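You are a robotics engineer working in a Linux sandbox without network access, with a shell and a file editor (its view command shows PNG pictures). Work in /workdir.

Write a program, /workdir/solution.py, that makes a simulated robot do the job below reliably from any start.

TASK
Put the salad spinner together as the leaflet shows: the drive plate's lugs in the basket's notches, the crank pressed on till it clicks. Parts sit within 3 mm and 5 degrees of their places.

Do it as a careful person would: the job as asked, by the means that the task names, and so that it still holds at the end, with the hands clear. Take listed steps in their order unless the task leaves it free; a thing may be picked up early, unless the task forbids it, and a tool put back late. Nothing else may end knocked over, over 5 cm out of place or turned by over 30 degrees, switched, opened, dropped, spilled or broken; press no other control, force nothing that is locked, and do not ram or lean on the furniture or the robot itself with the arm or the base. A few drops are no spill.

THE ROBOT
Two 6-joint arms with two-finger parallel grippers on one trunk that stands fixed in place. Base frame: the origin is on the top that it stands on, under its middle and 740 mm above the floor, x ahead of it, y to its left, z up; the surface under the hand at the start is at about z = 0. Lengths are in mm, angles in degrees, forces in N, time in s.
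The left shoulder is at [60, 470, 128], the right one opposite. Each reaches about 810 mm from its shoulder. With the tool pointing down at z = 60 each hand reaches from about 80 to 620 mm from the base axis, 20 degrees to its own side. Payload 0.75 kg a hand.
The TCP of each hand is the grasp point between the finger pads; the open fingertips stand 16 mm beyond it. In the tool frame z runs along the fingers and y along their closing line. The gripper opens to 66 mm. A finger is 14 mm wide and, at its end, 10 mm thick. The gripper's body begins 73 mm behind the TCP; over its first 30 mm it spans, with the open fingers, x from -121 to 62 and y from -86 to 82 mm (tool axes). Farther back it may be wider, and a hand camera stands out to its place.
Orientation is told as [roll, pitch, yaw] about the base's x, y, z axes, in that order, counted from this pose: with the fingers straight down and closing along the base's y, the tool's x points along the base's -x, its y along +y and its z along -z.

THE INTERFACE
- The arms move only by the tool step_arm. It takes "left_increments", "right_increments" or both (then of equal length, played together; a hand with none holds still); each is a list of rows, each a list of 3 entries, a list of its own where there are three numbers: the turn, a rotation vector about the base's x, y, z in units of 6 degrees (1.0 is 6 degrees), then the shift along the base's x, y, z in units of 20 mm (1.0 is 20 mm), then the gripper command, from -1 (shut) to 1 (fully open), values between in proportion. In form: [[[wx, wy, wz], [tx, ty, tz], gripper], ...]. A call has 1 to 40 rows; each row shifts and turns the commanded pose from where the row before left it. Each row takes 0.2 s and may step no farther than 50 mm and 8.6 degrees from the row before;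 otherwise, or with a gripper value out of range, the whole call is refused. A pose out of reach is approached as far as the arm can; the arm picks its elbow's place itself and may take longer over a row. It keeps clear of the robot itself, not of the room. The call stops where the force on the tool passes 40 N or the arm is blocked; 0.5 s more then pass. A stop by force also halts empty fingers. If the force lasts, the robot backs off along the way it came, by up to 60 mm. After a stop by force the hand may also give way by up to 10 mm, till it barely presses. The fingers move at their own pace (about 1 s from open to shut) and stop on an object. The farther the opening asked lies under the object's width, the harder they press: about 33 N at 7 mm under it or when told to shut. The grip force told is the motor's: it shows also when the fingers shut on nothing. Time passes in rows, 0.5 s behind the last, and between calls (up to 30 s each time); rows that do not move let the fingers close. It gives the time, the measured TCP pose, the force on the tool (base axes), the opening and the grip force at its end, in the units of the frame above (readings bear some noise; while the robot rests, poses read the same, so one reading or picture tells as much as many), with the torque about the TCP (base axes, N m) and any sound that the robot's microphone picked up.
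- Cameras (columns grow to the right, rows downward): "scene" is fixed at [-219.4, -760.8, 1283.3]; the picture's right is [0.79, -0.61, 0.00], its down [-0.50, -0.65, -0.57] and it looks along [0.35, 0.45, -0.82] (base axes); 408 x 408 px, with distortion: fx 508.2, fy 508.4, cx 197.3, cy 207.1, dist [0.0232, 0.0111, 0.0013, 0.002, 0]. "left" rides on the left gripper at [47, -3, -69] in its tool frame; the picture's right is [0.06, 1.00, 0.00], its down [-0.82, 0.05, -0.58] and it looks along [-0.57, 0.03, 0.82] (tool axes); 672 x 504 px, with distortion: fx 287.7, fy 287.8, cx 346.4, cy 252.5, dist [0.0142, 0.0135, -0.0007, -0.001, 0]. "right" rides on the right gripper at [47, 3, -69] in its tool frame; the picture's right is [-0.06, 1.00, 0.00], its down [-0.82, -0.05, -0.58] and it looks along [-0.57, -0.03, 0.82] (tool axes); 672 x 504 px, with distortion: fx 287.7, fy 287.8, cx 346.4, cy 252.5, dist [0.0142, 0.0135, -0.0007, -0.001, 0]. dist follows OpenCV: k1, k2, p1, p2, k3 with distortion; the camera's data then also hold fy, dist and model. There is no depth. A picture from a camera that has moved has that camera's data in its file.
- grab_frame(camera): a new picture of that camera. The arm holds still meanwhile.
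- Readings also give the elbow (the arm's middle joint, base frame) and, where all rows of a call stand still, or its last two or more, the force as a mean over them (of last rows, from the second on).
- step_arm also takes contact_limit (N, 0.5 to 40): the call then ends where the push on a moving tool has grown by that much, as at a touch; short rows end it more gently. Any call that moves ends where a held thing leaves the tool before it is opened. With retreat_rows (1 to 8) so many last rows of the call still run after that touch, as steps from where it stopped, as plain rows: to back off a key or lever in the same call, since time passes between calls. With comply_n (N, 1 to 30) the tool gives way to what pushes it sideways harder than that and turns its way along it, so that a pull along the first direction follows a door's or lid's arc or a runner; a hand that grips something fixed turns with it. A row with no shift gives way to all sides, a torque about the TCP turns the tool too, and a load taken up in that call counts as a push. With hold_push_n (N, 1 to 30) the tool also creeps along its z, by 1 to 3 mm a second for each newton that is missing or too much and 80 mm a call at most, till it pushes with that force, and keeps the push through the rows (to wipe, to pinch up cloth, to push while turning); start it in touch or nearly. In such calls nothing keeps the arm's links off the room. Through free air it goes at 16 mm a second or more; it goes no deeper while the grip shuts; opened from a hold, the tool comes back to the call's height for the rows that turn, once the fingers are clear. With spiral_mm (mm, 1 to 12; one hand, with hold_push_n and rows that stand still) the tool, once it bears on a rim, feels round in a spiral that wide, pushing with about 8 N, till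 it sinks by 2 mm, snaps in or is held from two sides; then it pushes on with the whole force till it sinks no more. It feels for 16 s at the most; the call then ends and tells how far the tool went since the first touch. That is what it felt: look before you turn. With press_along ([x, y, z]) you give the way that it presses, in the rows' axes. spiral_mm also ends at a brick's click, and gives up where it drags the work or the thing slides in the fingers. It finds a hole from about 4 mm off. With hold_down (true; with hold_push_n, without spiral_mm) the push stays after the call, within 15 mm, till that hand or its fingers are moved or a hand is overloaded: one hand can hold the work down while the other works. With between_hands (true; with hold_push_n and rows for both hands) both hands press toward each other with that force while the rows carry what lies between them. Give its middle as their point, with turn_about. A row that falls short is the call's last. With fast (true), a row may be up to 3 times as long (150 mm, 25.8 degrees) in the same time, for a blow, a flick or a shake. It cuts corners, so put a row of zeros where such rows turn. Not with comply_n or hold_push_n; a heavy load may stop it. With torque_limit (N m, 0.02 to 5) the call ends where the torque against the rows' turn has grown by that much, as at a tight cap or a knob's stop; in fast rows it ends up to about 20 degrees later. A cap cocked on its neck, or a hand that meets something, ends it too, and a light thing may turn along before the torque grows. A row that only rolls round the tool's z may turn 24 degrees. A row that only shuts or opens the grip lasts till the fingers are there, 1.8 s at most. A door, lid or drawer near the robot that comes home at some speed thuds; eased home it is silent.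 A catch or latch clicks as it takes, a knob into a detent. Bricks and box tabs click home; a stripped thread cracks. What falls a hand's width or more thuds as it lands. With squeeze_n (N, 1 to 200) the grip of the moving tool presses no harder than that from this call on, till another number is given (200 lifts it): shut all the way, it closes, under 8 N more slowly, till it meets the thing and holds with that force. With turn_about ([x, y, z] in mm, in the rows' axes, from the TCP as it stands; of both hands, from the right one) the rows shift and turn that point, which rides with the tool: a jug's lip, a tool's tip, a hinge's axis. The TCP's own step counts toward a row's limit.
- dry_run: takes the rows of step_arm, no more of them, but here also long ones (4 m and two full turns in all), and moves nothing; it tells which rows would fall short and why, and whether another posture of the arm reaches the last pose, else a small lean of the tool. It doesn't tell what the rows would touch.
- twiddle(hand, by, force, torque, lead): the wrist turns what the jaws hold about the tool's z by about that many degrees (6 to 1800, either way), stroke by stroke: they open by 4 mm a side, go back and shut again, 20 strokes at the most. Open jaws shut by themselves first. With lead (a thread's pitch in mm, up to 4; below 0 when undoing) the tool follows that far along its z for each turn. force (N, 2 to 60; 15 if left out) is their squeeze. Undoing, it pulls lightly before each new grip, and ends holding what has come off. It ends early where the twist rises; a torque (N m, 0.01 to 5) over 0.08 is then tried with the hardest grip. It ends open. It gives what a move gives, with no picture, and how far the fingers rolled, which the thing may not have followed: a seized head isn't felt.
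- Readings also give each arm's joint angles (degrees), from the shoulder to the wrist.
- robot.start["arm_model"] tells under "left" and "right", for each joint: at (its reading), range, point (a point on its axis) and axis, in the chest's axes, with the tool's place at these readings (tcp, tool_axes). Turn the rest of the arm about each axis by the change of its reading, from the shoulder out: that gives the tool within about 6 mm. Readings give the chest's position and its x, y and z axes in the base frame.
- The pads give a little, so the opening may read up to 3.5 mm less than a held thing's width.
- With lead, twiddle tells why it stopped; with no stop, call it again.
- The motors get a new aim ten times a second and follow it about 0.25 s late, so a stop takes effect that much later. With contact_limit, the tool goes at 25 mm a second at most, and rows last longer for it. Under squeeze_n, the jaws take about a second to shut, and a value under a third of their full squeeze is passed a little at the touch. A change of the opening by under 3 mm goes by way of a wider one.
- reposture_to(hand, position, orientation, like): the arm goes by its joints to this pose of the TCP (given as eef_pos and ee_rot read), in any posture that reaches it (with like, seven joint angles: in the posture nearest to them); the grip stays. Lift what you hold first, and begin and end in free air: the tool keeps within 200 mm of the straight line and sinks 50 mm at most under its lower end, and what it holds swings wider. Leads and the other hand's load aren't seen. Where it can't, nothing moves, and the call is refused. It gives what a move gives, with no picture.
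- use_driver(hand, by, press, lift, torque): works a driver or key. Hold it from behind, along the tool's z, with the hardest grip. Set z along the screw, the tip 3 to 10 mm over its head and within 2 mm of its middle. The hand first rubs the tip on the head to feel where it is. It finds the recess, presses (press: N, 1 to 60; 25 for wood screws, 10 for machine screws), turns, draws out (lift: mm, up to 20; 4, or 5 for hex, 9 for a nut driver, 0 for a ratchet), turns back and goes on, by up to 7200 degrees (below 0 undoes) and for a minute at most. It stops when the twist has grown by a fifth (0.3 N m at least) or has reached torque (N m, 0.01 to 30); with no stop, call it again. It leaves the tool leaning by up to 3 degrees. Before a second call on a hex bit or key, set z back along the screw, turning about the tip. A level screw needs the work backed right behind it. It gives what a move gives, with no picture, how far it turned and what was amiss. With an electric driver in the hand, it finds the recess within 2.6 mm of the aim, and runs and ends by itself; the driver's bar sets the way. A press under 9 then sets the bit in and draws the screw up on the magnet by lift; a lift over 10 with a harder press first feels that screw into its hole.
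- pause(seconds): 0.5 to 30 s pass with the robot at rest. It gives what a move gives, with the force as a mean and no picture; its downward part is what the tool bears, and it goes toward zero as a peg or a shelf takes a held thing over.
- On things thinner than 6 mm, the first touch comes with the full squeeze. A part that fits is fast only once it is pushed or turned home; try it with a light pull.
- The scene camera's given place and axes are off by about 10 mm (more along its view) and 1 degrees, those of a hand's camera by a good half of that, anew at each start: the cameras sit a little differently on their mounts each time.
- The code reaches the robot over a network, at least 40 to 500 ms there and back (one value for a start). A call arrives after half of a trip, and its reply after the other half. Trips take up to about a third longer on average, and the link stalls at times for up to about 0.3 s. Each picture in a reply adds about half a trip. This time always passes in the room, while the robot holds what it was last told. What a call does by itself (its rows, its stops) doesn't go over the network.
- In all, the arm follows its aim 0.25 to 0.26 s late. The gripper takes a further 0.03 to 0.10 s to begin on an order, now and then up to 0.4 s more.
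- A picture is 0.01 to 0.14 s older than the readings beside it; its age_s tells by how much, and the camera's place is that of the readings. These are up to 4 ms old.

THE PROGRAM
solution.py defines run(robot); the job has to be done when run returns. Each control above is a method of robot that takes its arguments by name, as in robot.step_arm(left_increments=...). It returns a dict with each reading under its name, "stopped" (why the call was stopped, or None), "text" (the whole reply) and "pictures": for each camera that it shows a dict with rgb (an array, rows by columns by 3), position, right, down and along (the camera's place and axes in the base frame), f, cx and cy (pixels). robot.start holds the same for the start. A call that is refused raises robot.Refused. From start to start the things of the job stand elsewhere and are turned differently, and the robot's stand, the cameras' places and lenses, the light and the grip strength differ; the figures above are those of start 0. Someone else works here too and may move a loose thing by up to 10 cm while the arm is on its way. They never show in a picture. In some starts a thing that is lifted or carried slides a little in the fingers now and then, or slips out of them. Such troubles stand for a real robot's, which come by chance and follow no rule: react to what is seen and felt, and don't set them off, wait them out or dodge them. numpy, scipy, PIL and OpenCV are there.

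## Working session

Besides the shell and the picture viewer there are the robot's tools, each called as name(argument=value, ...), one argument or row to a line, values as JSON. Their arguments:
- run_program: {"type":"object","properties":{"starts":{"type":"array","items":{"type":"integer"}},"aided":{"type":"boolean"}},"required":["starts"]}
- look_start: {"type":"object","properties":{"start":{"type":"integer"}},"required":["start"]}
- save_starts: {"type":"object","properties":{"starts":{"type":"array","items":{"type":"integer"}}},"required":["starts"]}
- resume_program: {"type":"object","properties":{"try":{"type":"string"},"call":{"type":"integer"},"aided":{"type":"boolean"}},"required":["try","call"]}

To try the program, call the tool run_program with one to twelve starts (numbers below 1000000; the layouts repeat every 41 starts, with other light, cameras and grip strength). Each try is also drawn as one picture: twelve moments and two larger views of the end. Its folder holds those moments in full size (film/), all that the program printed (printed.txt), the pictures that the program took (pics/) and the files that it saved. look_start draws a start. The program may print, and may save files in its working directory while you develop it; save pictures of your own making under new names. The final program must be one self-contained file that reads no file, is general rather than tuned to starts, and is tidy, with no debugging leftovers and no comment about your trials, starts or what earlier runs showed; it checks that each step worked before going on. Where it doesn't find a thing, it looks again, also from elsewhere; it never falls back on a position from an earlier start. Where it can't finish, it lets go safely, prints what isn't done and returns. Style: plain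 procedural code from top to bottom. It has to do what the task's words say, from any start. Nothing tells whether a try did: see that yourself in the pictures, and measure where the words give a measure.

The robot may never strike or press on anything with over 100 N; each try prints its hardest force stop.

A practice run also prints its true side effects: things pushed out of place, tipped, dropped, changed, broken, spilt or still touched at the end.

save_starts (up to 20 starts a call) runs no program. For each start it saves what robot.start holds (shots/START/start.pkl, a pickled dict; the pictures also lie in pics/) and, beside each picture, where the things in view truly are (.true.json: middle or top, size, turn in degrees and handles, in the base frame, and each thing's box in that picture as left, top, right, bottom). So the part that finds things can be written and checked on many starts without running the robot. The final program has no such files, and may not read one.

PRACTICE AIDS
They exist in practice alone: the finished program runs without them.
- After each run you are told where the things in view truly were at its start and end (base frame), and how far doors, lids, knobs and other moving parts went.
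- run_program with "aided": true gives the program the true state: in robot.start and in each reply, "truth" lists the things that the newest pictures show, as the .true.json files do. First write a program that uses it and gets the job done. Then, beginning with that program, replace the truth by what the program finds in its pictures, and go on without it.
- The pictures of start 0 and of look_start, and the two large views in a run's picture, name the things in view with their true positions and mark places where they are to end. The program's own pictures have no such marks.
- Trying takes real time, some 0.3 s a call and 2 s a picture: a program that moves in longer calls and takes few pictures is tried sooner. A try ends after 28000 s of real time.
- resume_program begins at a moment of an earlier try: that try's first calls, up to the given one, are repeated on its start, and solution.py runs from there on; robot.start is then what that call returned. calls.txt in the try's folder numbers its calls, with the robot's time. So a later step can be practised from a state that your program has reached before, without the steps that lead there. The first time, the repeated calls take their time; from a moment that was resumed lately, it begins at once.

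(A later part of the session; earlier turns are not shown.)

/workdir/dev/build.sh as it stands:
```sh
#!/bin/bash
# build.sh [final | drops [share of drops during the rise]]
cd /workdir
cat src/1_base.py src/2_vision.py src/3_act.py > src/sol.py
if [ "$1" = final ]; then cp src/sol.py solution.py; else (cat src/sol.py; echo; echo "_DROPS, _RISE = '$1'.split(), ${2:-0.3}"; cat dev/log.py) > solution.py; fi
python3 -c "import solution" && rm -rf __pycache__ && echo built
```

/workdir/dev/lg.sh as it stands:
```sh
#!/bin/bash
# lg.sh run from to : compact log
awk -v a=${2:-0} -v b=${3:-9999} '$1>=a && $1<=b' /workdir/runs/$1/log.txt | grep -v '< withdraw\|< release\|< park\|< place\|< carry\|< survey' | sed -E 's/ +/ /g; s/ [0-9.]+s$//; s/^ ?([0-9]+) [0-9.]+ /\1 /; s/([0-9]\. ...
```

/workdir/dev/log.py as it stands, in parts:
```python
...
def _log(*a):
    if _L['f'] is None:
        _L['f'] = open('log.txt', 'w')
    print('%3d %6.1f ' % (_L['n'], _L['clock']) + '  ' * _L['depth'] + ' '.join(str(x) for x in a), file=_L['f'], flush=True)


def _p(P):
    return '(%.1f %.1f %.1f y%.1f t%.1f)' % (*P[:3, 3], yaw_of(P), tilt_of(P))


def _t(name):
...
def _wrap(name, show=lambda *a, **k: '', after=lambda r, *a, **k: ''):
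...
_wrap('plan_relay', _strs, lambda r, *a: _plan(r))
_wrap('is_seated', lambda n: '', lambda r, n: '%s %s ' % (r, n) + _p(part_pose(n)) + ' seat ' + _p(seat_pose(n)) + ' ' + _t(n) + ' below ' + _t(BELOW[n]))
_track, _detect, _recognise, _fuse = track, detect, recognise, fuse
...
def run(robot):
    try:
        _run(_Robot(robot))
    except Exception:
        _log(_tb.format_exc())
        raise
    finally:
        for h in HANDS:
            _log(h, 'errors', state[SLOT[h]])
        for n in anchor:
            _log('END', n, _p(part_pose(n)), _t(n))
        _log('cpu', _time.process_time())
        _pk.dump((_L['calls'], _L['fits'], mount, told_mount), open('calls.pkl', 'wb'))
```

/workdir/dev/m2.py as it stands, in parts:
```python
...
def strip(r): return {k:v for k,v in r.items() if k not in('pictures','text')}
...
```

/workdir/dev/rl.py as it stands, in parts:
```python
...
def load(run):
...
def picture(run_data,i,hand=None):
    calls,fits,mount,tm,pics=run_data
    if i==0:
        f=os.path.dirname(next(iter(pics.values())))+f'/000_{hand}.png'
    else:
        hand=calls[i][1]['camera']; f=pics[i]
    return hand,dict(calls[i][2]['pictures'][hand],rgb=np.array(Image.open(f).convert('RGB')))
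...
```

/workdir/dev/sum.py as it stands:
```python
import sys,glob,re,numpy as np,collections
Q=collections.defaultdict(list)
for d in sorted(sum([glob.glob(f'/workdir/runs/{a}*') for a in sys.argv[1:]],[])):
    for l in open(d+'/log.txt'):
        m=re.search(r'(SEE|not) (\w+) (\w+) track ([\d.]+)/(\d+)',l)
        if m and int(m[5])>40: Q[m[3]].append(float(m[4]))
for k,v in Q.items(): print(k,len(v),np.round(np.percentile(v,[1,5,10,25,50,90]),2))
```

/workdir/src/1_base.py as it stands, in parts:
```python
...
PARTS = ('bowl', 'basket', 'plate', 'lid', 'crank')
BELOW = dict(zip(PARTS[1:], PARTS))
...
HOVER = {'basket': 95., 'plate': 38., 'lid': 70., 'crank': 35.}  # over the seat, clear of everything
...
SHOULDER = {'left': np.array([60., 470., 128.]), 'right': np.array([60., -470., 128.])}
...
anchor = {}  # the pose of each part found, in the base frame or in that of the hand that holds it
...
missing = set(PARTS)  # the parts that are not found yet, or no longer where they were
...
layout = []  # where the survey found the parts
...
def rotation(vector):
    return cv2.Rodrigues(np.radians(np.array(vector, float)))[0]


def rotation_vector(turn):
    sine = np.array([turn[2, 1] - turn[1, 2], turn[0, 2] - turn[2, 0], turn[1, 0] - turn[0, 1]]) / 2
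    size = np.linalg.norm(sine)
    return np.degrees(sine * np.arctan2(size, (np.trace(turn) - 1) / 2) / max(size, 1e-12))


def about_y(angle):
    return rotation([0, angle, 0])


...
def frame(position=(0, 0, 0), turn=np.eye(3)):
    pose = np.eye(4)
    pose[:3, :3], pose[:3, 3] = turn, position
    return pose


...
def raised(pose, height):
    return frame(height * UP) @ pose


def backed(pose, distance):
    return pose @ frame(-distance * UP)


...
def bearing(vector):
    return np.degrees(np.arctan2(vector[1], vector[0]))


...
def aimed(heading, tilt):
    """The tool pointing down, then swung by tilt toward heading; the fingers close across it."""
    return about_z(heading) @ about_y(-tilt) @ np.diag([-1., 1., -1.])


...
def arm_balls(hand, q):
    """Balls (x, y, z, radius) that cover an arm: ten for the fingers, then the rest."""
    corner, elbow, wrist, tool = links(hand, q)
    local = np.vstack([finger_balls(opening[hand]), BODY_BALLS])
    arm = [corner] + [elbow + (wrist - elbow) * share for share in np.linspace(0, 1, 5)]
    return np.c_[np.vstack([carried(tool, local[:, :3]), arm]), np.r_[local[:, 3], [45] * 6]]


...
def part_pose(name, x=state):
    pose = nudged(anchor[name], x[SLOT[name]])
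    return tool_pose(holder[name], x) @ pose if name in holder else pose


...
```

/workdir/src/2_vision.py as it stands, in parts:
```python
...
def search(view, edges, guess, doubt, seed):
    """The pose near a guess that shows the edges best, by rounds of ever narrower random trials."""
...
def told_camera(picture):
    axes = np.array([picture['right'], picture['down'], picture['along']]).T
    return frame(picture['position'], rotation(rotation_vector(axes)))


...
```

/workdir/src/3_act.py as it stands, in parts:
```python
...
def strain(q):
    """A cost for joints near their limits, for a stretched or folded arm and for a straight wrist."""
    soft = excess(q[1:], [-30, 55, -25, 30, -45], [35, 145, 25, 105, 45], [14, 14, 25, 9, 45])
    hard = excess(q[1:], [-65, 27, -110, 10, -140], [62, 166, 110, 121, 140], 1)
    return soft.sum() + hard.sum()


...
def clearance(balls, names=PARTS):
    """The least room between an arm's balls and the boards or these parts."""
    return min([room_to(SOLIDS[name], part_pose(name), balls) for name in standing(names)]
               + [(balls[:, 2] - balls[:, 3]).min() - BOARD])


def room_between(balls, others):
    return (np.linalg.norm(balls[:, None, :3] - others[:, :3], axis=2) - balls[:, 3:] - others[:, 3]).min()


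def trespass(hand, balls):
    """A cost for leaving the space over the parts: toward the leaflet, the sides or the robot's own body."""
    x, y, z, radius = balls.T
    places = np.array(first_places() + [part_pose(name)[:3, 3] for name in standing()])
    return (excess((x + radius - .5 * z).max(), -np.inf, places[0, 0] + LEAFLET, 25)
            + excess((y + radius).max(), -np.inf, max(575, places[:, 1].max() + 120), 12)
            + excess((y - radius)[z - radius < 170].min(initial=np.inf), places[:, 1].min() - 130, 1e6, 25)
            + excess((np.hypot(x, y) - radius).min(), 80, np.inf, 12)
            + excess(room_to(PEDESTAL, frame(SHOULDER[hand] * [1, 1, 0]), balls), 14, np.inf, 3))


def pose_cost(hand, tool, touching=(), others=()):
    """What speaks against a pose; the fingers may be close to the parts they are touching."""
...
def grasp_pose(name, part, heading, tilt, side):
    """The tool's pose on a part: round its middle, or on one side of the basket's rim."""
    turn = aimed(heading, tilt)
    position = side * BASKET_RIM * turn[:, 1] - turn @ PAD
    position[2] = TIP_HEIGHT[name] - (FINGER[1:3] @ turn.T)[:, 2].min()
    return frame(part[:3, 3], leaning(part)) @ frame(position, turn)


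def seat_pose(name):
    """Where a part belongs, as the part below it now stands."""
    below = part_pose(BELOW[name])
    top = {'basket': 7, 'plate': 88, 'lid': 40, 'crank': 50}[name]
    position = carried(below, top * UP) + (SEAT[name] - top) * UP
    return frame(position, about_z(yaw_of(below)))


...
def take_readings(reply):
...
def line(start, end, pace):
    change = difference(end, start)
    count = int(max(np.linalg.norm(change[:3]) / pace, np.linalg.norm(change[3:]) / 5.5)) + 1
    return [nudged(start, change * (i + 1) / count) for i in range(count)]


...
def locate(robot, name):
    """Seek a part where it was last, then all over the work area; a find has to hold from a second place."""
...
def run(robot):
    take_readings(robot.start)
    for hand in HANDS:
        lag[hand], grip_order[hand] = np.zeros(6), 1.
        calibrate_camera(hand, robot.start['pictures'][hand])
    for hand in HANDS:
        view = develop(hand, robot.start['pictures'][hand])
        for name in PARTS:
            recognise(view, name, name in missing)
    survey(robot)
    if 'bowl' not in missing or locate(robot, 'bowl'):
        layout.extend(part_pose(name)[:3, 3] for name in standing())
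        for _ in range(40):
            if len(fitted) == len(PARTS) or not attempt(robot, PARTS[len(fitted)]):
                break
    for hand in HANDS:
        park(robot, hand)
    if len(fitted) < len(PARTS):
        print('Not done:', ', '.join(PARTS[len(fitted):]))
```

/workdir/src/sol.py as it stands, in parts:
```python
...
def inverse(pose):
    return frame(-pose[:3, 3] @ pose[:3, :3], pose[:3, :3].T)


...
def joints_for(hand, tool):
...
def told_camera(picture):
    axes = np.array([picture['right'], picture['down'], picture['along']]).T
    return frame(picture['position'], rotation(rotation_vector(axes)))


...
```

View /tmp/a.png

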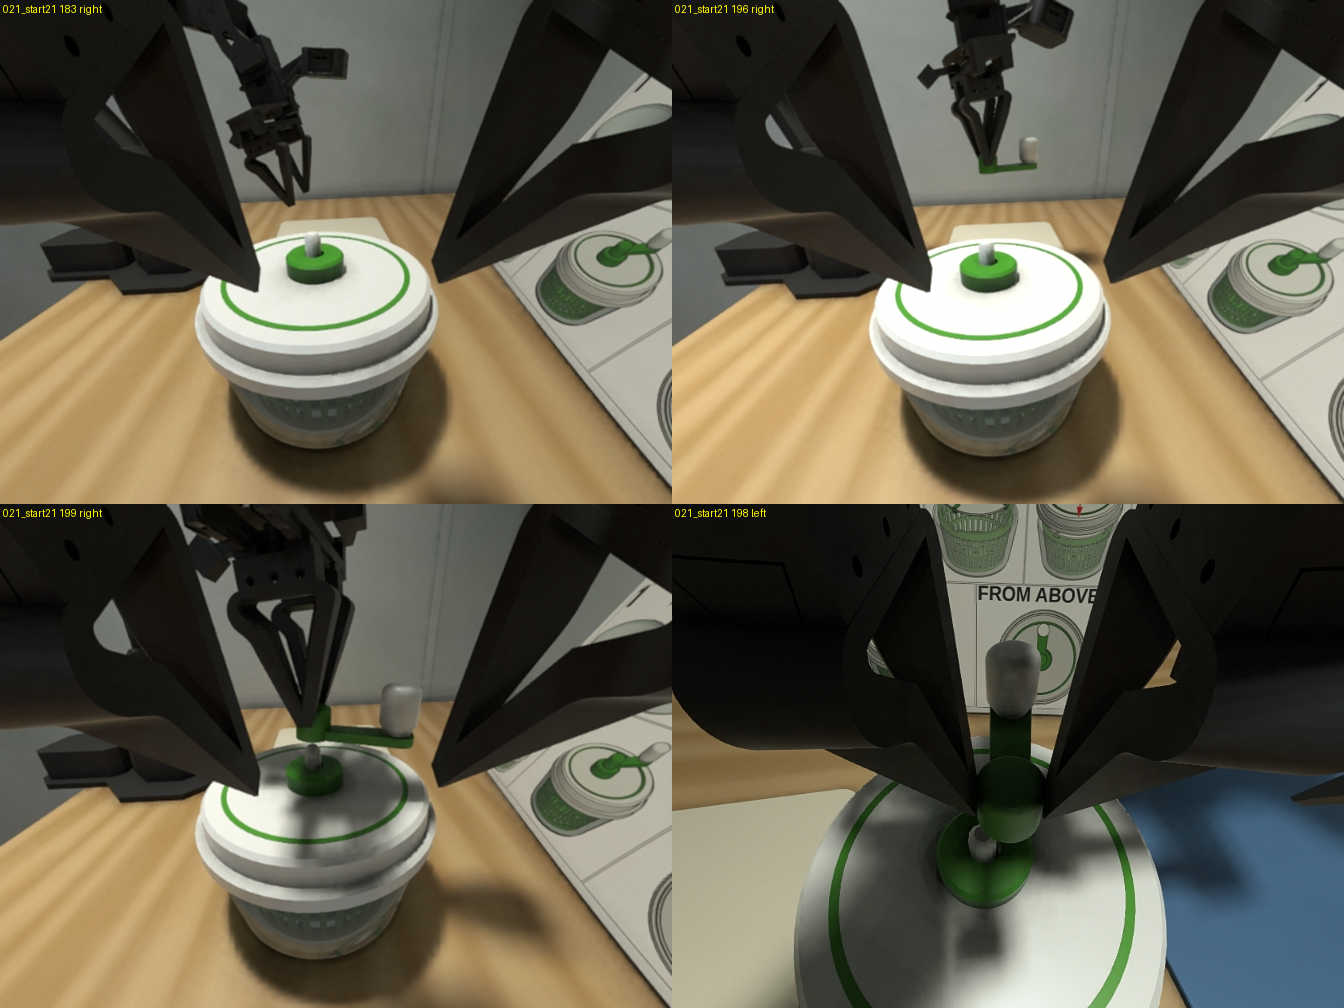

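```bash
cd /workdir; python3 - <<'E'
import sys; sys.path.insert(0,'dev')
from rl import *
import sol as S
from sol import *
calls,fits,mount,tm,pics=load('021_start21')
np.set_printoptions(precision=2)
ref=None
for f in fits:
    if f[1]=='right' and f[2]=='lid' and f[0]>140:
        p=calls[f[0]][2]['pictures']['right']
        cam=told_camera(p); q=joints_for('right',cam@inverse(tm['right']))
        seen=f[4]; 
        lid=cam@seen
        print(f[0],'t %.1f'%calls[f[0]][2].get('clock',0),'age',p.get('age_s'),'q',q,'seen',seen[:3,3],seen[:3,2],'lid',lid[:3,3],np.degrees(lid[:2,2]))
E
dev/lg.sh 021_start21 140 164 | grep -v 'SEE left' | cut -c1-170
```

```text
148 t 0.0 age 0.04 q [ 62.85  41.4   44.15  15.93  66.25 -31.06] seen [  6.98 -33.62 231.91] [ 0.04  0.91 -0.42] lid [300.42 244.83  79.31] [-0.59 -1.8 ]
151 t 0.0 age 0.037 q [ 62.97  42.13  42.81  15.35  67.59 -30.68] seen [  6.82 -33.42 231.7 ] [ 0.04  0.91 -0.42] lid [300.29 243.    76.06] [-0.73 -0.89]
155 t 0.0 age 0.027 q [ 62.92  41.74  43.6   15.68  66.81 -31.06] seen [  6.84 -33.08 231.16] [ 0.04  0.91 -0.42] lid [300.06 243.66  78.06] [-0.74 -1.41]
159 t 0.0 age 0.049 q [ 62.97  42.07  43.02  15.43  67.39 -30.92] seen [  6.77 -32.89 231.2 ] [ 0.04  0.91 -0.42] lid [299.94 243.02  76.52] [-0.79 -0.96]
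163 t 0.0 age 0.037 q [ 62.93  41.64  43.93  15.87  66.38 -31.36] seen [  6.65 -32.58 230.42] [ 0.04  0.91 -0.42] lid [299.74 244.08  79.07] [-0.9  -1.62]
167 t 0.0 age 0.027 q [ 62.92  42.03  43.24  15.67  67.02 -30.57] seen [  6.69 -32.25 230.73] [ 0.04  0.91 -0.42] lid [300.76 243.84  77.66] [-0.52 -1.3 ]
171 t 0.0 age 0.034 q [ 62.83  42.01  43.35  15.86  66.79 -30.15] seen [  6.61 -31.99 230.31] [ 0.04  0.91 -0.42] lid [302.05 244.12  78.6 ] [-0.22 -1.49]
183 t 0.0 age 0.025 q [ 63.11  42.91  39.72  14.62  70.37 -28.21] seen [  6.17 -40.25 235.18] [ 0.04  0.91 -0.42] lid [302.05 241.81  74.36] [-0.13 -0.42]
196 t 0.0 age 0.034 q [ 63.26  40.2   43.9   15.84  66.34 -32.85] seen [  5.08 -46.59 236.92] [ 0.04  0.91 -0.41] lid [296.24 247.35  82.58] [-2.11 -2.83]
199 t 0.0 age 0.038 q [ 63.35  41.53  41.17  14.4   68.78 -28.42] seen [  6.88 -46.24 237.41] [ 0.03  0.91 -0.42] lid [301.45 244.48  78.36] [-0.43 -1.51]
203 t 0.0 age 0.023 q [ 63.38  41.33  41.38  14.45  68.55 -28.64] seen [  6.72 -47.74 237.6 ] [ 0.03  0.91 -0.42] lid [301.03 244.67  78.57] [-0.52 -1.52]
140 . left 1 [362.6 392. 66.8] F [-0.3 0.1 3.7] gap 40.0 
141 . left 5 [370. 393.5 39.2] F [ 1. -0.9 6.2] gap 40.0 
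142 < close_in True cpu 0.8
143 . left 1 [369.3 394.1 38. ] F [-3.5 1.1 2.6] gap 22.5 
144 . left 5 [371.3 394.3 62.9] F [ 0.4 -0.8 -9. ] gap 22.5 
145 < pick True cpu 1.0
145 place crank
145 carry crank 177.1 154.6
146 . left 9 [364.6 378.7 186.2] F [ 2.1 -1.1 -7.7] gap 22.5 
148 SEE right crank track 0.76/77 miss [ 1.4 2.6 2.1 0.3 0.1 -0.9] chi 4 (358.7 379.9 155.1 y34.5 t3.3) TRUE(366 382 151 y-56 t4)
148 SEE right lid track 0.90/235 miss [ 0.5 1.6 1.3 0.4 -0. -0. ] chi 36 (283.6 220.5 76.1 y3.2 t0.1) TRUE(290 222 78 y67 t0)
148 align crank 35.0 3
149 . left 10 [286. 215.6 186.5] F [-4.8 7.4 -3.7] gap 22.5 
151 SEE right crank track 0.72/85 miss [-0.4 -4.1 -3.6 -8.5 -0.7 0.6] chi 53 (283.4 215.6 150.9 y2.8 t8.8) TRUE(290 221 154 y-88 t0)
151 SEE right lid track 0.86/234 miss [ 0.2 -1. -2.3 -0.7 -0.1 0.1] chi 68 (283.8 219.5 73.8 y3.3 t0.8) TRUE(290 222 78 y67 t0)
152 SEE right crank track 0.66/88 miss [-0.2 -0.1 0.7 -0.5 -0.4 -1.4] chi 4 (283.3 215.4 151.3 y2.1 t9.1) TRUE(290 221 154 y-88 t0)
153 . left 4 [286.8 214.9 187.8] F [-5.2 8.9 -4.1] gap 22.5 
155 SEE right crank track 0.78/81 miss [-1.6 1.6 0.5 6. -1. 1.7] chi 19 (283.9 223.7 154.9 y2.5 t6.5) TRUE(290 223 154 y-87 t9)
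155 SEE right lid track 0.87/235 miss [-0.2 0.7 1.8 0.5 -0. -1.5] chi 29 (284.1 219.3 75.4 y2.0 t0.5) TRUE(290 222 78 y67 t0)
156 SEE right crank track 0.80/81 miss [-0.3 1.5 -0. 4.2 -0.6 0.8] chi 9 (283.7 223.8 155.0 y2.8 t7.5) TRUE(290 223 154 y-87 t9)
157 . left 4 [286.9 215.3 186.3] F [ 5.7 -10.1 1.9] gap 22.5 
159 SEE right crank track 0.64/83 miss [-0.5 1.2 -2.1 1.3 -0.3 1.8] chi 7 (284.4 220.5 151.9 y3.3 t1.5) TRUE(291 222 153 y-87 t2)
159 SEE right lid track 0.86/235 miss [-0.2 0.1 -0.7 -0.2 -0.1 -0.2] chi 4 (284.1 219.3 75.4 y2.1 t0.5) TRUE(290 222 78 y67 t0)
160 SEE right crank track 0.63/81 miss [-0.4 4.2 1.1 3.1 -0.1 1.4] chi 33 (284.3 220.6 152.8 y3.7 t2.3) TRUE(291 222 153 y-87 t2)
161 . left 3 [286.7 215.2 187.2] F [ 5.3 -10.5 3. ] gap 22.5 
163 SEE right crank track 0.68/83 miss [-0.1 -2. 0.4 -6.5 -1.4 -1.2] chi 20 (284.0 218.9 153.8 y3.3 t2.6) TRUE(291 221 155 y-87 t0)
163 SEE right lid track 0.86/234 miss [-0.3 1.2 1.8 0.5 -0.1 -1.3] chi 56 (283.7 220.4 77.1 y0.8 t0.2) TRUE(290 222 78 y67 t0)
164 SEE right crank track 0.70/84 miss [ 1.5 -1.9 1.1 -4.2 -0.2 -1.1] chi 28 (284.6 218.7 154.1 y3.0 t3.7) TRUE(291 221 154 y-87 t0)
```

```bash
cd /workdir; python3 - <<'E'
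def sub(f,a,b,c=1):
    s=open(f).read(); assert s.count(a)>=1,(f,a); open(f,'w').write(s.replace(a,b,c))
V,A,B='src/2_vision.py','src/3_act.py','src/1_base.py'
sub(V,"""    axes = np.array([picture['right'], picture['down'], picture['along']]).T
    return frame(picture['position'], rotation(rotation_vector(axes)))
""","""    left, _, right = np.linalg.svd(np.array([picture['right'], picture['down'], picture['along']]).T)
    return frame(picture['position'], left @ right)
""")
sub('dev/log.py',"""_wrap('is_seated', lambda n: '', lambda r, n: '%s %s ' % (r, n) + _p(part_pose(n)) + ' seat ' + _p(seat_pose(n)) + ' ' + _t(n) + ' below ' + _t(BELOW[n]))""",
"""_wrap('is_seated', lambda n: '', lambda r, n: n not in missing and '%s %s ' % (r, n) + _p(part_pose(n)) + ' seat ' + _p(seat_pose(n)) + ' ' + _t(n) + ' below ' + _t(BELOW[n]))""")
sub('dev/log.py',"""        _log(_tb.format_exc())
        raise
""","""        _log(_tb.format_exc())
        print('CRASH', ' | '.join(x.strip() for x in _tb.format_exc().splitlines()[-4:]))
""")
E
dev/build.sh
python3 - <<'E'
import sys; sys.path.insert(0,'dev')
from rl import *
import sol as S
from sol import *
calls,fits,mount_,tm,pics=load('021_start21')
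print(calls[183][2]['pictures']['right']['right'])
S.mount.update(mount_); take_readings(calls[181-2][2])
for n,p in dict(bowl=(284,220,0),basket=(284,220,7),plate=(284,220,90),lid=(284,220,77),crank=(280,420,6)).items():
    anchor[n]=frame(p); missing.discard(n)
layout.extend(np.array(p,float) for p in [(284,220,0),(250,400,8),(290,20,8),(226,-225,8),(391,419,8)])
plan=dict(hand='left',tilt=6,side=0,heading=2.3,last_heading=346.4,goal=frame((284.6,220.6,120.5)))
name='crank';carrier='left'
first, last = (grasp_pose(name, pose, plan[heading], plan['tilt'], plan['side']) for pose, heading in ((part_pose(name), 'heading'), (plan['goal'], 'last_heading')))
over, way = raised(last, HOVER[name]), []
for tool in [first, last, backed(first, 95), backed(last, 80)] + line(first, over, 80):
    way.append(arm_balls(carrier, joints_for(carrier, tool)))
W=np.vstack(way)
point=np.array([284,220,120.]); hand='right'; res=[]
for swing_ in range(-60,61,20):
  for steeper in (-8,0,8,16):
    for under in (2,12,22):
      turn=aimed(bearing(point-SHOULDER[hand])+swing_,55-34-steeper+under)
      for scale in (.85,1,1.15,1.4):
        sight=about_y(under-35)[:,2]*255*scale
        tool=frame(point-turn@(S.mount[hand][:3,3]+sight),turn)
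        q=joints_for(hand,tool); b=arm_balls(hand,q)
        fancy=(steeper/10)**2+((under-18)/14)**2+((scale-1)/.2)**2
        res.append((fancy+pose_cost(hand,tool,others=W[None]),swing_,steeper,under,scale,strain(q),trespass(hand,b),clearance(b),room_between(b,W),*tool[:3,3]))
for r in sorted(res)[:8]: print(np.array(r))
E
```

```text
built
[-1.  0.  0.]
[ 51.1  20.   -8.    2.    0.8   0.9   0.   58.6 -14.  299.4 114.  178.3]
[ 84.8   0.   -8.    2.    0.8   0.    0.   58.6 -35.7 262.2 115.2 178.3]
[110.  -20.   -8.    2.    0.8   0.2   0.   58.6 -48.6 227.6 128.9 178.3]
[122.6   0.    8.    2.    1.4 116.7   inf 204.4  49.4 236.2  35.2 299.2]
[138.3  40.   -8.   12.    1.  137.5   inf  99.7  30.5 345.7  98.5 210.9]
[260.7  20.    8.   22.    1.  260.    inf 135.6   8.9 299.1 121.7 260.1]
[260.7 -40.    0.   12.    1.  260.5   inf 107.4   2.4 186.9 145.6 228.9]
[260.7 -40.    0.   22.    1.  260.7   inf 126.   24.4 190.7 147.9 245. ]
```

```bash
cd /workdir; python3 - <<'E'
def sub(f,a,b,c=1):
    s=open(f).read(); assert s.count(a)>=1,(f,a); open(f,'w').write(s.replace(a,b,c))
V,A,B='src/2_vision.py','src/3_act.py','src/1_base.py'
sub(A,".min(initial=np.inf), places[:, 1].min() - 130, 1e6, 25)",".min(initial=1e3), places[:, 1].min() - 130, np.inf, 25)")
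E
dev/build.sh; python3 dev/rl.py /tmp/a.png 2 021_start6:6 021_start6:6:crank 021_start6:2:crank 021_start6:4
```

```text
built
```

View /tmp/a.png

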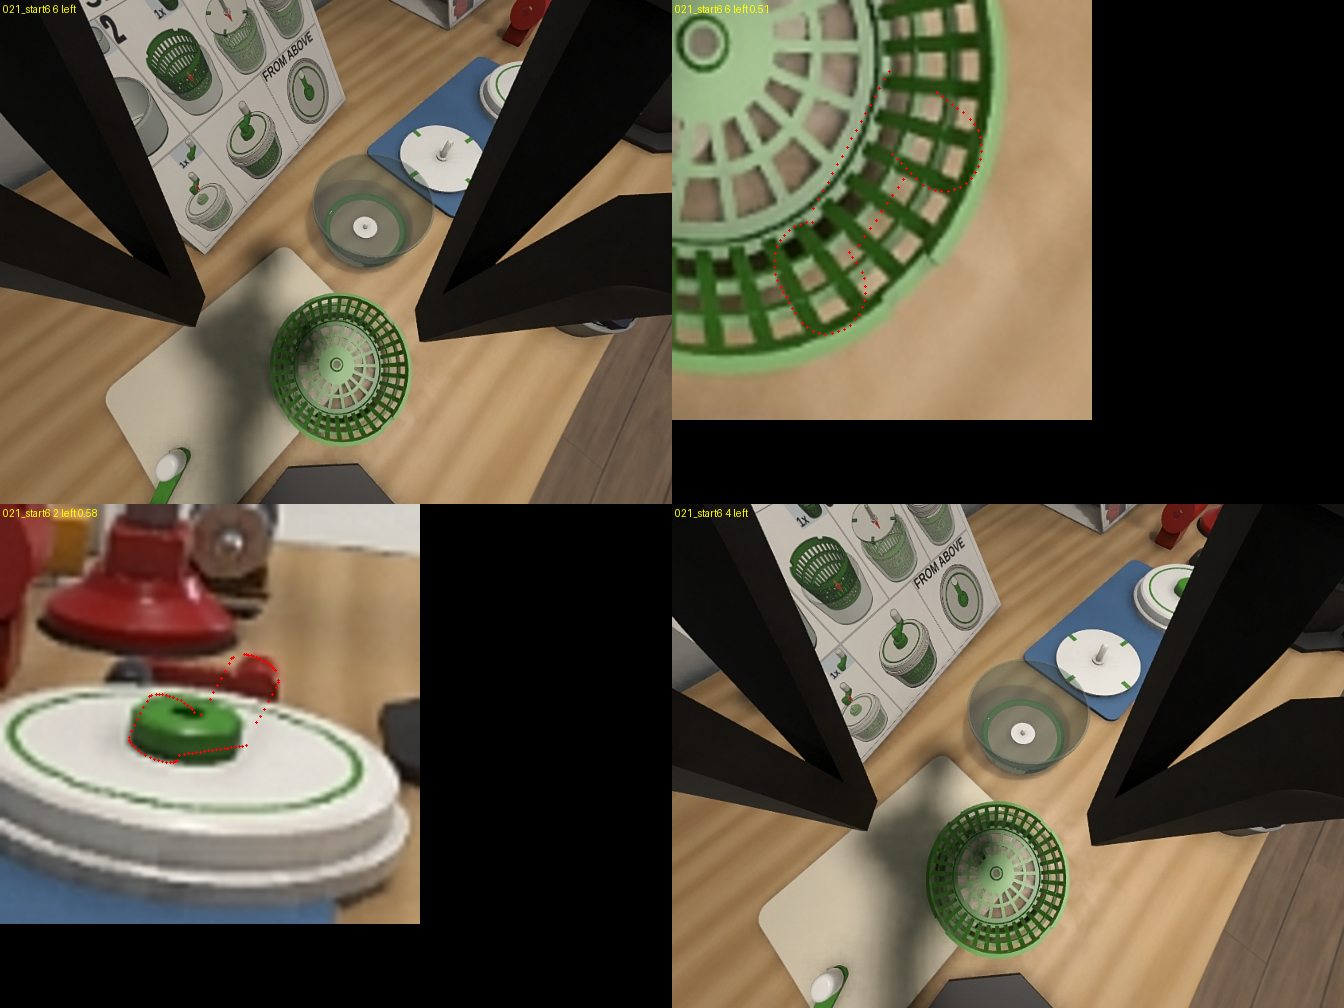

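```bash
cd /workdir; python3 - <<'E'
def sub(f,a,b,c=1):
    s=open(f).read(); assert s.count(a)>=1,(f,a); open(f,'w').write(s.replace(a,b,c))
V,A,B='src/2_vision.py','src/3_act.py','src/1_base.py'
sub(A,"""    if 'bowl' not in missing or locate(robot, 'bowl'):
""","""    for name in PARTS:
        if name in missing:
            locate(robot, name)
    if 'bowl' not in missing:
""")
E
dev/build.sh
```

```text
built
```

run_program(
  starts=[21,6,11,13,14,15,17,18,19,20],
  aided=true,
)

```text
start 21: the program ran to its end; ended at 338 s after 212 calls; force stops 0; side effects: none; picture: runs/022_start21/film.png
truly, at the start (base frame, mm): spinner bowl middle [290.0, 222.0, 43.0], turned -91.0 degrees; spinner basket middle [256.0, 403.0, 52.0], turned -92.0 degrees; drive plate middle [291.0, 23.0, 31.0], turned -97.0 degrees; spinner lid middle [226.0, -225.0, 27.0], turned 66.0 degrees; spinner crank middle [391.0, 419.0, 27.0], turned -47.0 degrees; grater housing middle [370.0, -410.0, 76.0], turned -90.0 degrees; cheese grater leaflet middle [594.0, -540.0, 133.0], turned -90.0 degrees; grater crank middle [256.0, -395.0, 12.0], turned 162.0 degrees; cheddar cube middle [360.0, -655.0, 24.0], turned -82.0 degrees; small cheese slab middle [360.0, -655.0, 3.0], turned -90.0 degrees; cream cutting board middle [310.0, 480.0, 4.0], turned -90.0 degrees; salad spinner leaflet middle [609.0, 233.0, 133.0], turned -101.0 degrees; blue cutting board middle [306.0, -86.0, 4.0], turned -87.0 degrees
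truly, at the end (base frame, mm): spinner bowl middle [290.0, 221.0, 43.0], turned -91.0 degrees; spinner basket middle [290.0, 222.0, 51.0], turned -87.0 degrees; spinner lid middle [289.0, 222.0, 99.0], turned 70.0 degrees; spinner crank middle [316.0, 223.0, 140.0], turned -88.0 degrees; grater housing middle [370.0, -410.0, 76.0], turned -90.0 degrees; grater crank middle [256.0, -395.0, 12.0], turned 162.0 degrees; cream cutting board middle [310.0, 480.0, 4.0], turned -90.0 degrees; cheddar cube middle [360.0, -655.0, 24.0], turned -82.0 degrees; cheese grater leaflet middle [594.0, -540.0, 133.0], turned -90.0 degrees; grating drum middle [250.0, -680.0, 36.0], turned 0.0 degrees; small cheese slab middle [360.0, -655.0, 3.0], turned -90.0 degrees; salad spinner leaflet middle [609.0, 233.0, 133.0], turned -101.0 degrees; drum rest middle [250.0, -690.0, 12.0], turned -90.0 degrees; blue cutting board middle [306.0, -86.0, 4.0], turned -87.0 degrees
The basket is in place.
The plate is in place.
The lid is in place.
The crank has slipped out of the fingers.
The crank has slipped out of the fingers.
The crank is in place.

start 6: the program ran to its end; ended at 308 s after 165 calls; force stops 0; side effects: none; picture: runs/022_start6/film.png
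truly, at the start (base frame, mm): spinner bowl middle [302.0, 115.0, 43.0], turned -89.0 degrees; spinner basket middle [195.0, 304.0, 52.0], turned -98.0 degrees; drive plate middle [291.0, -89.0, 31.0], turned -102.0 degrees; spinner lid middle [254.0, -327.0, 29.0], turned 7.0 degrees; spinner crank middle [251.0, 532.0, 27.0], turned -158.0 degrees; grater housing middle [370.0, -510.0, 76.0], turned -90.0 degrees; cheese grater leaflet middle [594.0, -640.0, 133.0], turned -90.0 degrees; cream cutting board middle [281.0, 386.0, 4.0], turned -93.0 degrees; cheddar cube middle [360.0, -755.0, 24.0], turned -82.0 degrees; blue cutting board middle [298.0, -199.0, 4.0], turned -92.0 degrees; small cheese slab middle [360.0, -755.0, 3.0], turned -90.0 degrees; salad spinner leaflet middle [584.0, 135.0, 133.0], turned -81.0 degrees
truly, at the end (base frame, mm): spinner bowl middle [302.0, 115.0, 43.0], turned -89.0 degrees; spinner basket middle [302.0, 114.0, 51.0], turned -106.0 degrees; spinner lid middle [301.0, 114.0, 99.0], turned 20.0 degrees; spinner crank middle [307.0, 87.0, 140.0], turned -168.0 degrees; grater housing middle [370.0, -510.0, 76.0], turned -90.0 degrees; cream cutting board middle [281.0, 386.0, 4.0], turned -93.0 degrees; grater crank middle [256.0, -495.0, 12.0], turned 162.0 degrees; blue cutting board middle [298.0, -199.0, 4.0], turned -92.0 degrees; cheese grater leaflet middle [594.0, -640.0, 133.0], turned -90.0 degrees; salad spinner leaflet middle [584.0, 135.0, 133.0], turned -81.0 degrees; cheddar cube middle [360.0, -755.0, 24.0], turned -82.0 degrees
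The basket is in place.
The plate is in place.
The lid is in place.
The crank is in place.

start 11: the program ran to its end; ended at 252 s after 173 calls; force stops 0; side effects: none; picture: runs/022_start11/film.png
truly, at the start (base frame, mm): spinner bowl middle [274.0, 106.0, 43.0], turned -91.0 degrees; spinner basket middle [232.0, 346.0, 52.0], turned -135.0 degrees; drive plate middle [337.0, -90.0, 31.0], turned -6.0 degrees; spinner lid middle [231.0, -310.0, 29.0], turned 12.0 degrees; spinner crank middle [389.0, 481.0, 27.0], turned -98.0 degrees; cream cutting board middle [299.0, 369.0, 4.0], turned -92.0 degrees; blue cutting board middle [291.0, -204.0, 4.0], turned -93.0 degrees; salad spinner leaflet middle [562.0, 27.0, 133.0], turned -97.0 degrees
truly, at the end (base frame, mm): spinner bowl middle [274.0, 106.0, 43.0], turned -91.0 degrees; spinner basket middle [274.0, 105.0, 51.0], turned -133.0 degrees; spinner lid middle [274.0, 104.0, 99.0], turned 14.0 degrees; spinner crank middle [297.0, 92.0, 140.0], turned -118.0 degrees; grater housing middle [370.0, -510.0, 76.0], turned -90.0 degrees; cream cutting board middle [299.0, 369.0, 4.0], turned -92.0 degrees; grater crank middle [256.0, -495.0, 12.0], turned 162.0 degrees; blue cutting board middle [291.0, -204.0, 4.0], turned -93.0 degrees; cheese grater leaflet middle [594.0, -640.0, 133.0], turned -90.0 degrees; cheddar cube middle [360.0, -755.0, 24.0], turned -82.0 degrees
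The basket is in place.
The plate is in place.
The lid is in place.
The crank is in place.

start 13: the program ran to its end; ended at 233 s after 156 calls; force stops 0; side effects: none; picture: runs/022_start13/film.png
truly, at the start (base frame, mm): spinner bowl middle [287.0, -38.0, 43.0], turned -89.0 degrees; spinner basket middle [225.0, 215.0, 52.0], turned 92.0 degrees; drive plate middle [281.0, -233.0, 31.0], turned -96.0 degrees; spinner lid middle [383.0, -428.0, 29.0], turned -92.0 degrees; spinner crank middle [238.0, 347.0, 27.0], turned 95.0 degrees; cream cutting board middle [322.0, 229.0, 4.0], turned -87.0 degrees; salad spinner leaflet middle [580.0, 86.0, 133.0], turned -91.0 degrees; blue cutting board middle [300.0, -342.0, 4.0], turned -86.0 degrees
truly, at the end (base frame, mm): spinner bowl middle [287.0, -38.0, 43.0], turned -89.0 degrees; spinner basket middle [287.0, -39.0, 51.0], turned 97.0 degrees; spinner lid middle [287.0, -39.0, 99.0], turned -85.0 degrees; spinner crank middle [263.0, -27.0, 140.0], turned 64.0 degrees; blue cutting board middle [300.0, -342.0, 4.0], turned -86.0 degrees; cream cutting board middle [322.0, 229.0, 4.0], turned -87.0 degrees; grater housing middle [370.0, -660.0, 76.0], turned -90.0 degrees; grater crank middle [256.0, -645.0, 12.0], turned 162.0 degrees
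The basket is in place.
The plate is in place.
The lid is in place.
The crank is in place.

start 14: the program ran to its end; ended at 232 s after 143 calls; force stops 0; side effects: none; picture: runs/022_start14/film.png
truly, at the start (base frame, mm): spinner bowl middle [300.0, 10.0, 43.0], turned -90.0 degrees; spinner basket middle [360.0, 222.0, 52.0], turned -81.0 degrees; drive plate middle [268.0, -194.0, 31.0], turned -82.0 degrees; spinner lid middle [350.0, -437.0, 29.0], turned -84.0 degrees; spinner crank middle [346.0, 387.0, 27.0], turned -111.0 degrees; cream cutting board middle [322.0, 270.0, 4.0], turned -90.0 degrees; blue cutting board middle [317.0, -294.0, 4.0], turned -87.0 degrees; salad spinner leaflet middle [602.0, -60.0, 133.0], turned -90.0 degrees
truly, at the end (base frame, mm): spinner bowl middle [300.0, 10.0, 43.0], turned -90.0 degrees; spinner basket middle [299.0, 10.0, 51.0], turned -72.0 degrees; spinner lid middle [299.0, 11.0, 99.0], turned -73.0 degrees; spinner crank middle [324.0, -2.0, 140.0], turned -117.0 degrees; blue cutting board middle [317.0, -294.0, 4.0], turned -87.0 degrees; grater housing middle [370.0, -610.0, 76.0], turned -90.0 degrees; cream cutting board middle [322.0, 270.0, 4.0], turned -90.0 degrees; grater crank middle [256.0, -595.0, 12.0], turned 162.0 degrees
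The basket has slipped out of the fingers.
The basket is in place.
The plate is in place.
The lid is in place.
The crank is in place.

start 15: the program ran to its end; ended at 263 s after 162 calls; force stops 0; side effects: none; picture: runs/022_start15/film.png
truly, at the start (base frame, mm): spinner bowl middle [328.0, 7.0, 43.0], turned -92.0 degrees; spinner basket middle [261.0, 227.0, 52.0], turned -93.0 degrees; drive plate middle [214.0, -233.0, 31.0], turned -161.0 degrees; spinner lid middle [324.0, -426.0, 29.0], turned 2.0 degrees; spinner crank middle [310.0, 389.0, 27.0], turned 156.0 degrees; cream cutting board middle [317.0, 286.0, 4.0], turned -95.0 degrees; blue cutting board middle [329.0, -311.0, 4.0], turned -84.0 degrees; salad spinner leaflet middle [592.0, -106.0, 133.0], turned -85.0 degrees
truly, at the end (base frame, mm): spinner bowl middle [328.0, 7.0, 43.0], turned -92.0 degrees; spinner basket middle [328.0, 7.0, 51.0], turned -85.0 degrees; spinner lid middle [329.0, 7.0, 99.0], turned 7.0 degrees; spinner crank middle [316.0, -18.0, 140.0], turned 153.0 degrees; blue cutting board middle [329.0, -311.0, 4.0], turned -84.0 degrees; cream cutting board middle [317.0, 286.0, 4.0], turned -95.0 degrees; grater housing middle [370.0, -610.0, 76.0], turned -90.0 degrees; grater crank middle [256.0, -595.0, 12.0], turned 162.0 degrees
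The basket is in place.
The plate is in place.
The lid is in place.
The crank is in place.

start 17: the program ran to its end; ended at 295 s after 165 calls; force stops 0; side effects: none; picture: runs/022_start17/film.png
truly, at the start (base frame, mm): spinner bowl middle [292.0, 8.0, 43.0], turned -92.0 degrees; spinner basket middle [300.0, 220.0, 52.0], turned -65.0 degrees; drive plate middle [263.0, -175.0, 31.0], turned -178.0 degrees; spinner lid middle [301.0, -431.0, 29.0], turned -110.0 degrees; spinner crank middle [309.0, 376.0, 27.0], turned 27.0 degrees; cream cutting board middle [310.0, 280.0, 4.0], turned -90.0 degrees; salad spinner leaflet middle [580.0, -26.0, 133.0], turned -97.0 degrees; blue cutting board middle [310.0, -298.0, 4.0], turned -88.0 degrees
truly, at the end (base frame, mm): spinner bowl middle [292.0, 9.0, 43.0], turned -92.0 degrees; spinner basket middle [292.0, 9.0, 51.0], turned -57.0 degrees; spinner lid middle [292.0, 10.0, 99.0], turned -104.0 degrees; spinner crank middle [276.0, 33.0, 140.0], turned 34.0 degrees; blue cutting board middle [310.0, -298.0, 4.0], turned -88.0 degrees; cream cutting board middle [310.0, 280.0, 4.0], turned -90.0 degrees; grater housing middle [370.0, -610.0, 76.0], turned -90.0 degrees; grater crank middle [256.0, -595.0, 12.0], turned 162.0 degrees
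The basket is in place.
The plate is in place.
The lid is in place.
The crank is in place.

start 18: the program ran to its end; ended at 258 s after 146 calls; force stops 0; side effects: none; picture: runs/022_start18/film.png
truly, at the start (base frame, mm): spinner bowl middle [310.0, 65.0, 43.0], turned -87.0 degrees; spinner basket middle [238.0, 274.0, 52.0], turned 62.0 degrees; drive plate middle [273.0, -130.0, 31.0], turned 96.0 degrees; spinner lid middle [318.0, -373.0, 29.0], turned -114.0 degrees; spinner crank middle [285.0, 502.0, 24.0], turned -126.0 degrees; blue cutting board middle [319.0, -237.0, 4.0], turned -88.0 degrees; cream cutting board middle [295.0, 332.0, 4.0], turned -89.0 degrees; salad spinner leaflet middle [607.0, 7.0, 133.0], turned -79.0 degrees
truly, at the end (base frame, mm): spinner bowl middle [310.0, 65.0, 43.0], turned -87.0 degrees; spinner basket middle [309.0, 65.0, 51.0], turned 61.0 degrees; spinner lid middle [308.0, 65.0, 99.0], turned -95.0 degrees; spinner crank middle [328.0, 46.0, 140.0], turned -133.0 degrees; grater housing middle [370.0, -560.0, 76.0], turned -90.0 degrees; cream cutting board middle [295.0, 332.0, 4.0], turned -89.0 degrees; grater crank middle [256.0, -545.0, 12.0], turned 162.0 degrees; blue cutting board middle [319.0, -237.0, 4.0], turned -88.0 degrees
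The basket is in place.
The plate is in place.
The lid is in place.
The crank is in place.

start 19: the program ran to its end; ended at 279 s after 154 calls; force stops 0; side effects: none; picture: runs/022_start19/film.png
truly, at the start (base frame, mm): spinner bowl middle [307.0, 12.0, 43.0], turned -97.0 degrees; spinner basket middle [192.0, 248.0, 52.0], turned -63.0 degrees; drive plate middle [207.0, -197.0, 31.0], turned -95.0 degrees; spinner lid middle [296.0, -436.0, 29.0], turned -16.0 degrees; spinner crank middle [247.0, 447.0, 24.0], turned 124.0 degrees; cream cutting board middle [262.0, 280.0, 4.0], turned -92.0 degrees; salad spinner leaflet middle [574.0, -118.0, 133.0], turned -79.0 degrees; blue cutting board middle [289.0, -293.0, 4.0], turned -90.0 degrees
truly, at the end (base frame, mm): spinner bowl middle [307.0, 12.0, 43.0], turned -97.0 degrees; spinner basket middle [307.0, 12.0, 51.0], turned -62.0 degrees; spinner lid middle [308.0, 13.0, 99.0], turned -3.0 degrees; spinner crank middle [281.0, 21.0, 140.0], turned 73.0 degrees; blue cutting board middle [289.0, -293.0, 4.0], turned -90.0 degrees; cream cutting board middle [262.0, 280.0, 4.0], turned -92.0 degrees; grater housing middle [370.0, -610.0, 76.0], turned -90.0 degrees; grater crank middle [256.0, -595.0, 12.0], turned 162.0 degrees; salad spinner leaflet middle [574.0, -118.0, 133.0], turned -79.0 degrees
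The basket is in place.
The plate is in place.
The lid is in place.
The crank is in place.

start 20: the program ran to its end; ended at 241 s after 176 calls; force stops 0; side effects: none; picture: runs/022_start20/film.png
truly, at the start (base frame, mm): spinner bowl middle [303.0, 19.0, 43.0], turned -84.0 degrees; spinner basket middle [288.0, 301.0, 52.0], turned -17.0 degrees; drive plate middle [211.0, -187.0, 31.0], turned 8.0 degrees; spinner lid middle [328.0, -433.0, 29.0], turned 174.0 degrees; spinner crank middle [301.0, 435.0, 27.0], turned 29.0 degrees; cream cutting board middle [285.0, 321.0, 4.0], turned -109.0 degrees; blue cutting board middle [310.0, -295.0, 4.0], turned -90.0 degrees; salad spinner leaflet middle [603.0, 65.0, 133.0], turned -97.0 degrees
truly, at the end (base frame, mm): spinner bowl middle [303.0, 19.0, 43.0], turned -84.0 degrees; spinner basket middle [302.0, 19.0, 51.0], turned -9.0 degrees; spinner lid middle [303.0, 18.0, 99.0], turned -174.0 degrees; spinner crank middle [286.0, 40.0, 140.0], turned 36.0 degrees; cream cutting board middle [285.0, 321.0, 4.0], turned -109.0 degrees; blue cutting board middle [310.0, -295.0, 4.0], turned -90.0 degrees; grater housing middle [370.0, -610.0, 76.0], turned -90.0 degrees; grater crank middle [256.0, -595.0, 12.0], turned 162.0 degrees
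The basket is in place.
The plate is in place.
The lid is in place.
The crank is in place.
```

```bash
cd /workdir; cat > dev/chk.py <<'E'
import sys,glob,re,pickle,numpy as np
def tr(l):
    m=re.search(r'TRUE\((-?\d+) (-?\d+) (-?\d+) y(-?\d+) t(\d+)\)',l); return np.array(m.groups(),float) if m else None
for d in sorted(sum([glob.glob(f'/workdir/runs/{a}*') for a in sys.argv[1:]],[])):
    L=open(d+'/log.txt').read().splitlines(); out=[]
    T={}; al=[]
    for l in L:
        m=re.search(r'(SEE|not) (\w+) (\w+) ',l)
        if m and tr(l) is not None: T[m[3]]=tr(l)
        m=re.search(r'^ *(\d+) +[\d.]+ +(lower|press) ?(\w*)',l) or re.search(r'^ *(\d+) +[\d.]+ +< (press)()',l)
        if m:
            n=m[3] or 'crank'; b=dict(basket='bowl',plate='basket',lid='plate',crank='lid')[n]
            if n in T and b in T: al.append('%s %.0f'%(n[0],np.hypot(*(T[n]-T[b])[:2])))
    E={l.split()[3]:tr(l) for l in L if ' END ' in l}
    ok=''
    if all(E.get(k) is not None for k in ('bowl','basket','plate','lid','crank')):
        z=[E[k][2] for k in ('basket','plate','lid','crank')]
        ok='OK' if np.abs(np.array(z)-[7,90,78,121]).max()<=1 else 'BAD %s'%z
        ok+=' off %s'%[int(round(np.hypot(*(E[k]-E['bowl'])[:2]))) for k in ('basket','plate','lid','crank')]
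    txt='\n'.join(L)
    cnt=lambda p:len(re.findall(p,txt))
    chi=[float(x) for x in re.findall(r'chi (\d+)',txt)]
    print(d.split('/')[-1],ok,'|',' '.join(al),'| attempts',cnt(r'\d attempt '),'locate',cnt(r'\d +locate '),'alignF',cnt('< align False'),'closeF',cnt('< close_in False'),'watchF',cnt('< watch False'),'down',cnt(r'\d +set_down '),'stop',cnt('STOPPED'),'reach',cnt('out of reach'),'chi>15',sum(c>15 for c in chi),'CRASH'*cnt('Traceback'))
E
python3 dev/chk.py 022; python3 dev/sum.py 022
```

```text
022_start11 OK off [1, 2, 2, 1] | b 1 p 1 l 0 c 0 | attempts 8 locate 0 alignF 0 closeF 0 watchF 0 down 0 stop 0 reach 0 chi>15 0 
022_start13 OK off [1, 1, 1, 1] | b 1 p 1 l 1 c 1 | attempts 8 locate 0 alignF 0 closeF 0 watchF 0 down 0 stop 1 reach 0 chi>15 1 
022_start14 OK off [1, 1, 1, 1] | b 0 p 1 l 1 c 1 | attempts 8 locate 1 alignF 0 closeF 0 watchF 0 down 0 stop 1 reach 0 chi>15 2 
022_start15 OK off [0, 0, 1, 0] | b 1 p 1 l 1 c 1 | attempts 8 locate 0 alignF 0 closeF 0 watchF 0 down 0 stop 0 reach 0 chi>15 0 
022_start17 OK off [0, 1, 1, 1] | b 0 p 1 l 1 c 0 | attempts 8 locate 0 alignF 0 closeF 0 watchF 0 down 0 stop 0 reach 0 chi>15 0 
022_start18 OK off [1, 2, 2, 2] | b 1 p 1 l 1 c 2 | attempts 8 locate 0 alignF 0 closeF 0 watchF 0 down 0 stop 0 reach 0 chi>15 0 
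022_start19 OK off [0, 1, 1, 1] | b 1 p 0 l 1 c 1 | attempts 8 locate 0 alignF 0 closeF 0 watchF 0 down 0 stop 0 reach 0 chi>15 2 
022_start20 OK off [1, 1, 1, 1] | b 1 p 1 l 0 c 1 | attempts 8 locate 0 alignF 0 closeF 0 watchF 0 down 0 stop 0 reach 0 chi>15 1 
022_start21 OK off [1, 1, 1, 1] | b 1 p 0 l 0 c 0 | attempts 11 locate 2 alignF 0 closeF 0 watchF 0 down 1 stop 0 reach 0 chi>15 1 
022_start6 OK off [1, 1, 1, 1] | b 1 p 2 l 0 c 1 | attempts 8 locate 0 alignF 0 closeF 0 watchF 0 down 0 stop 0 reach 0 chi>15 0 
bowl 84 [0.48 0.6  0.65 0.71 0.76 0.87]
plate 203 [0.61 0.7  0.75 0.8  0.85 0.9 ]
lid 239 [0.47 0.72 0.77 0.84 0.89 0.93]
basket 211 [0.6  0.68 0.72 0.78 0.81 0.87]
crank 161 [0.53 0.58 0.64 0.67 0.73 0.81]
```

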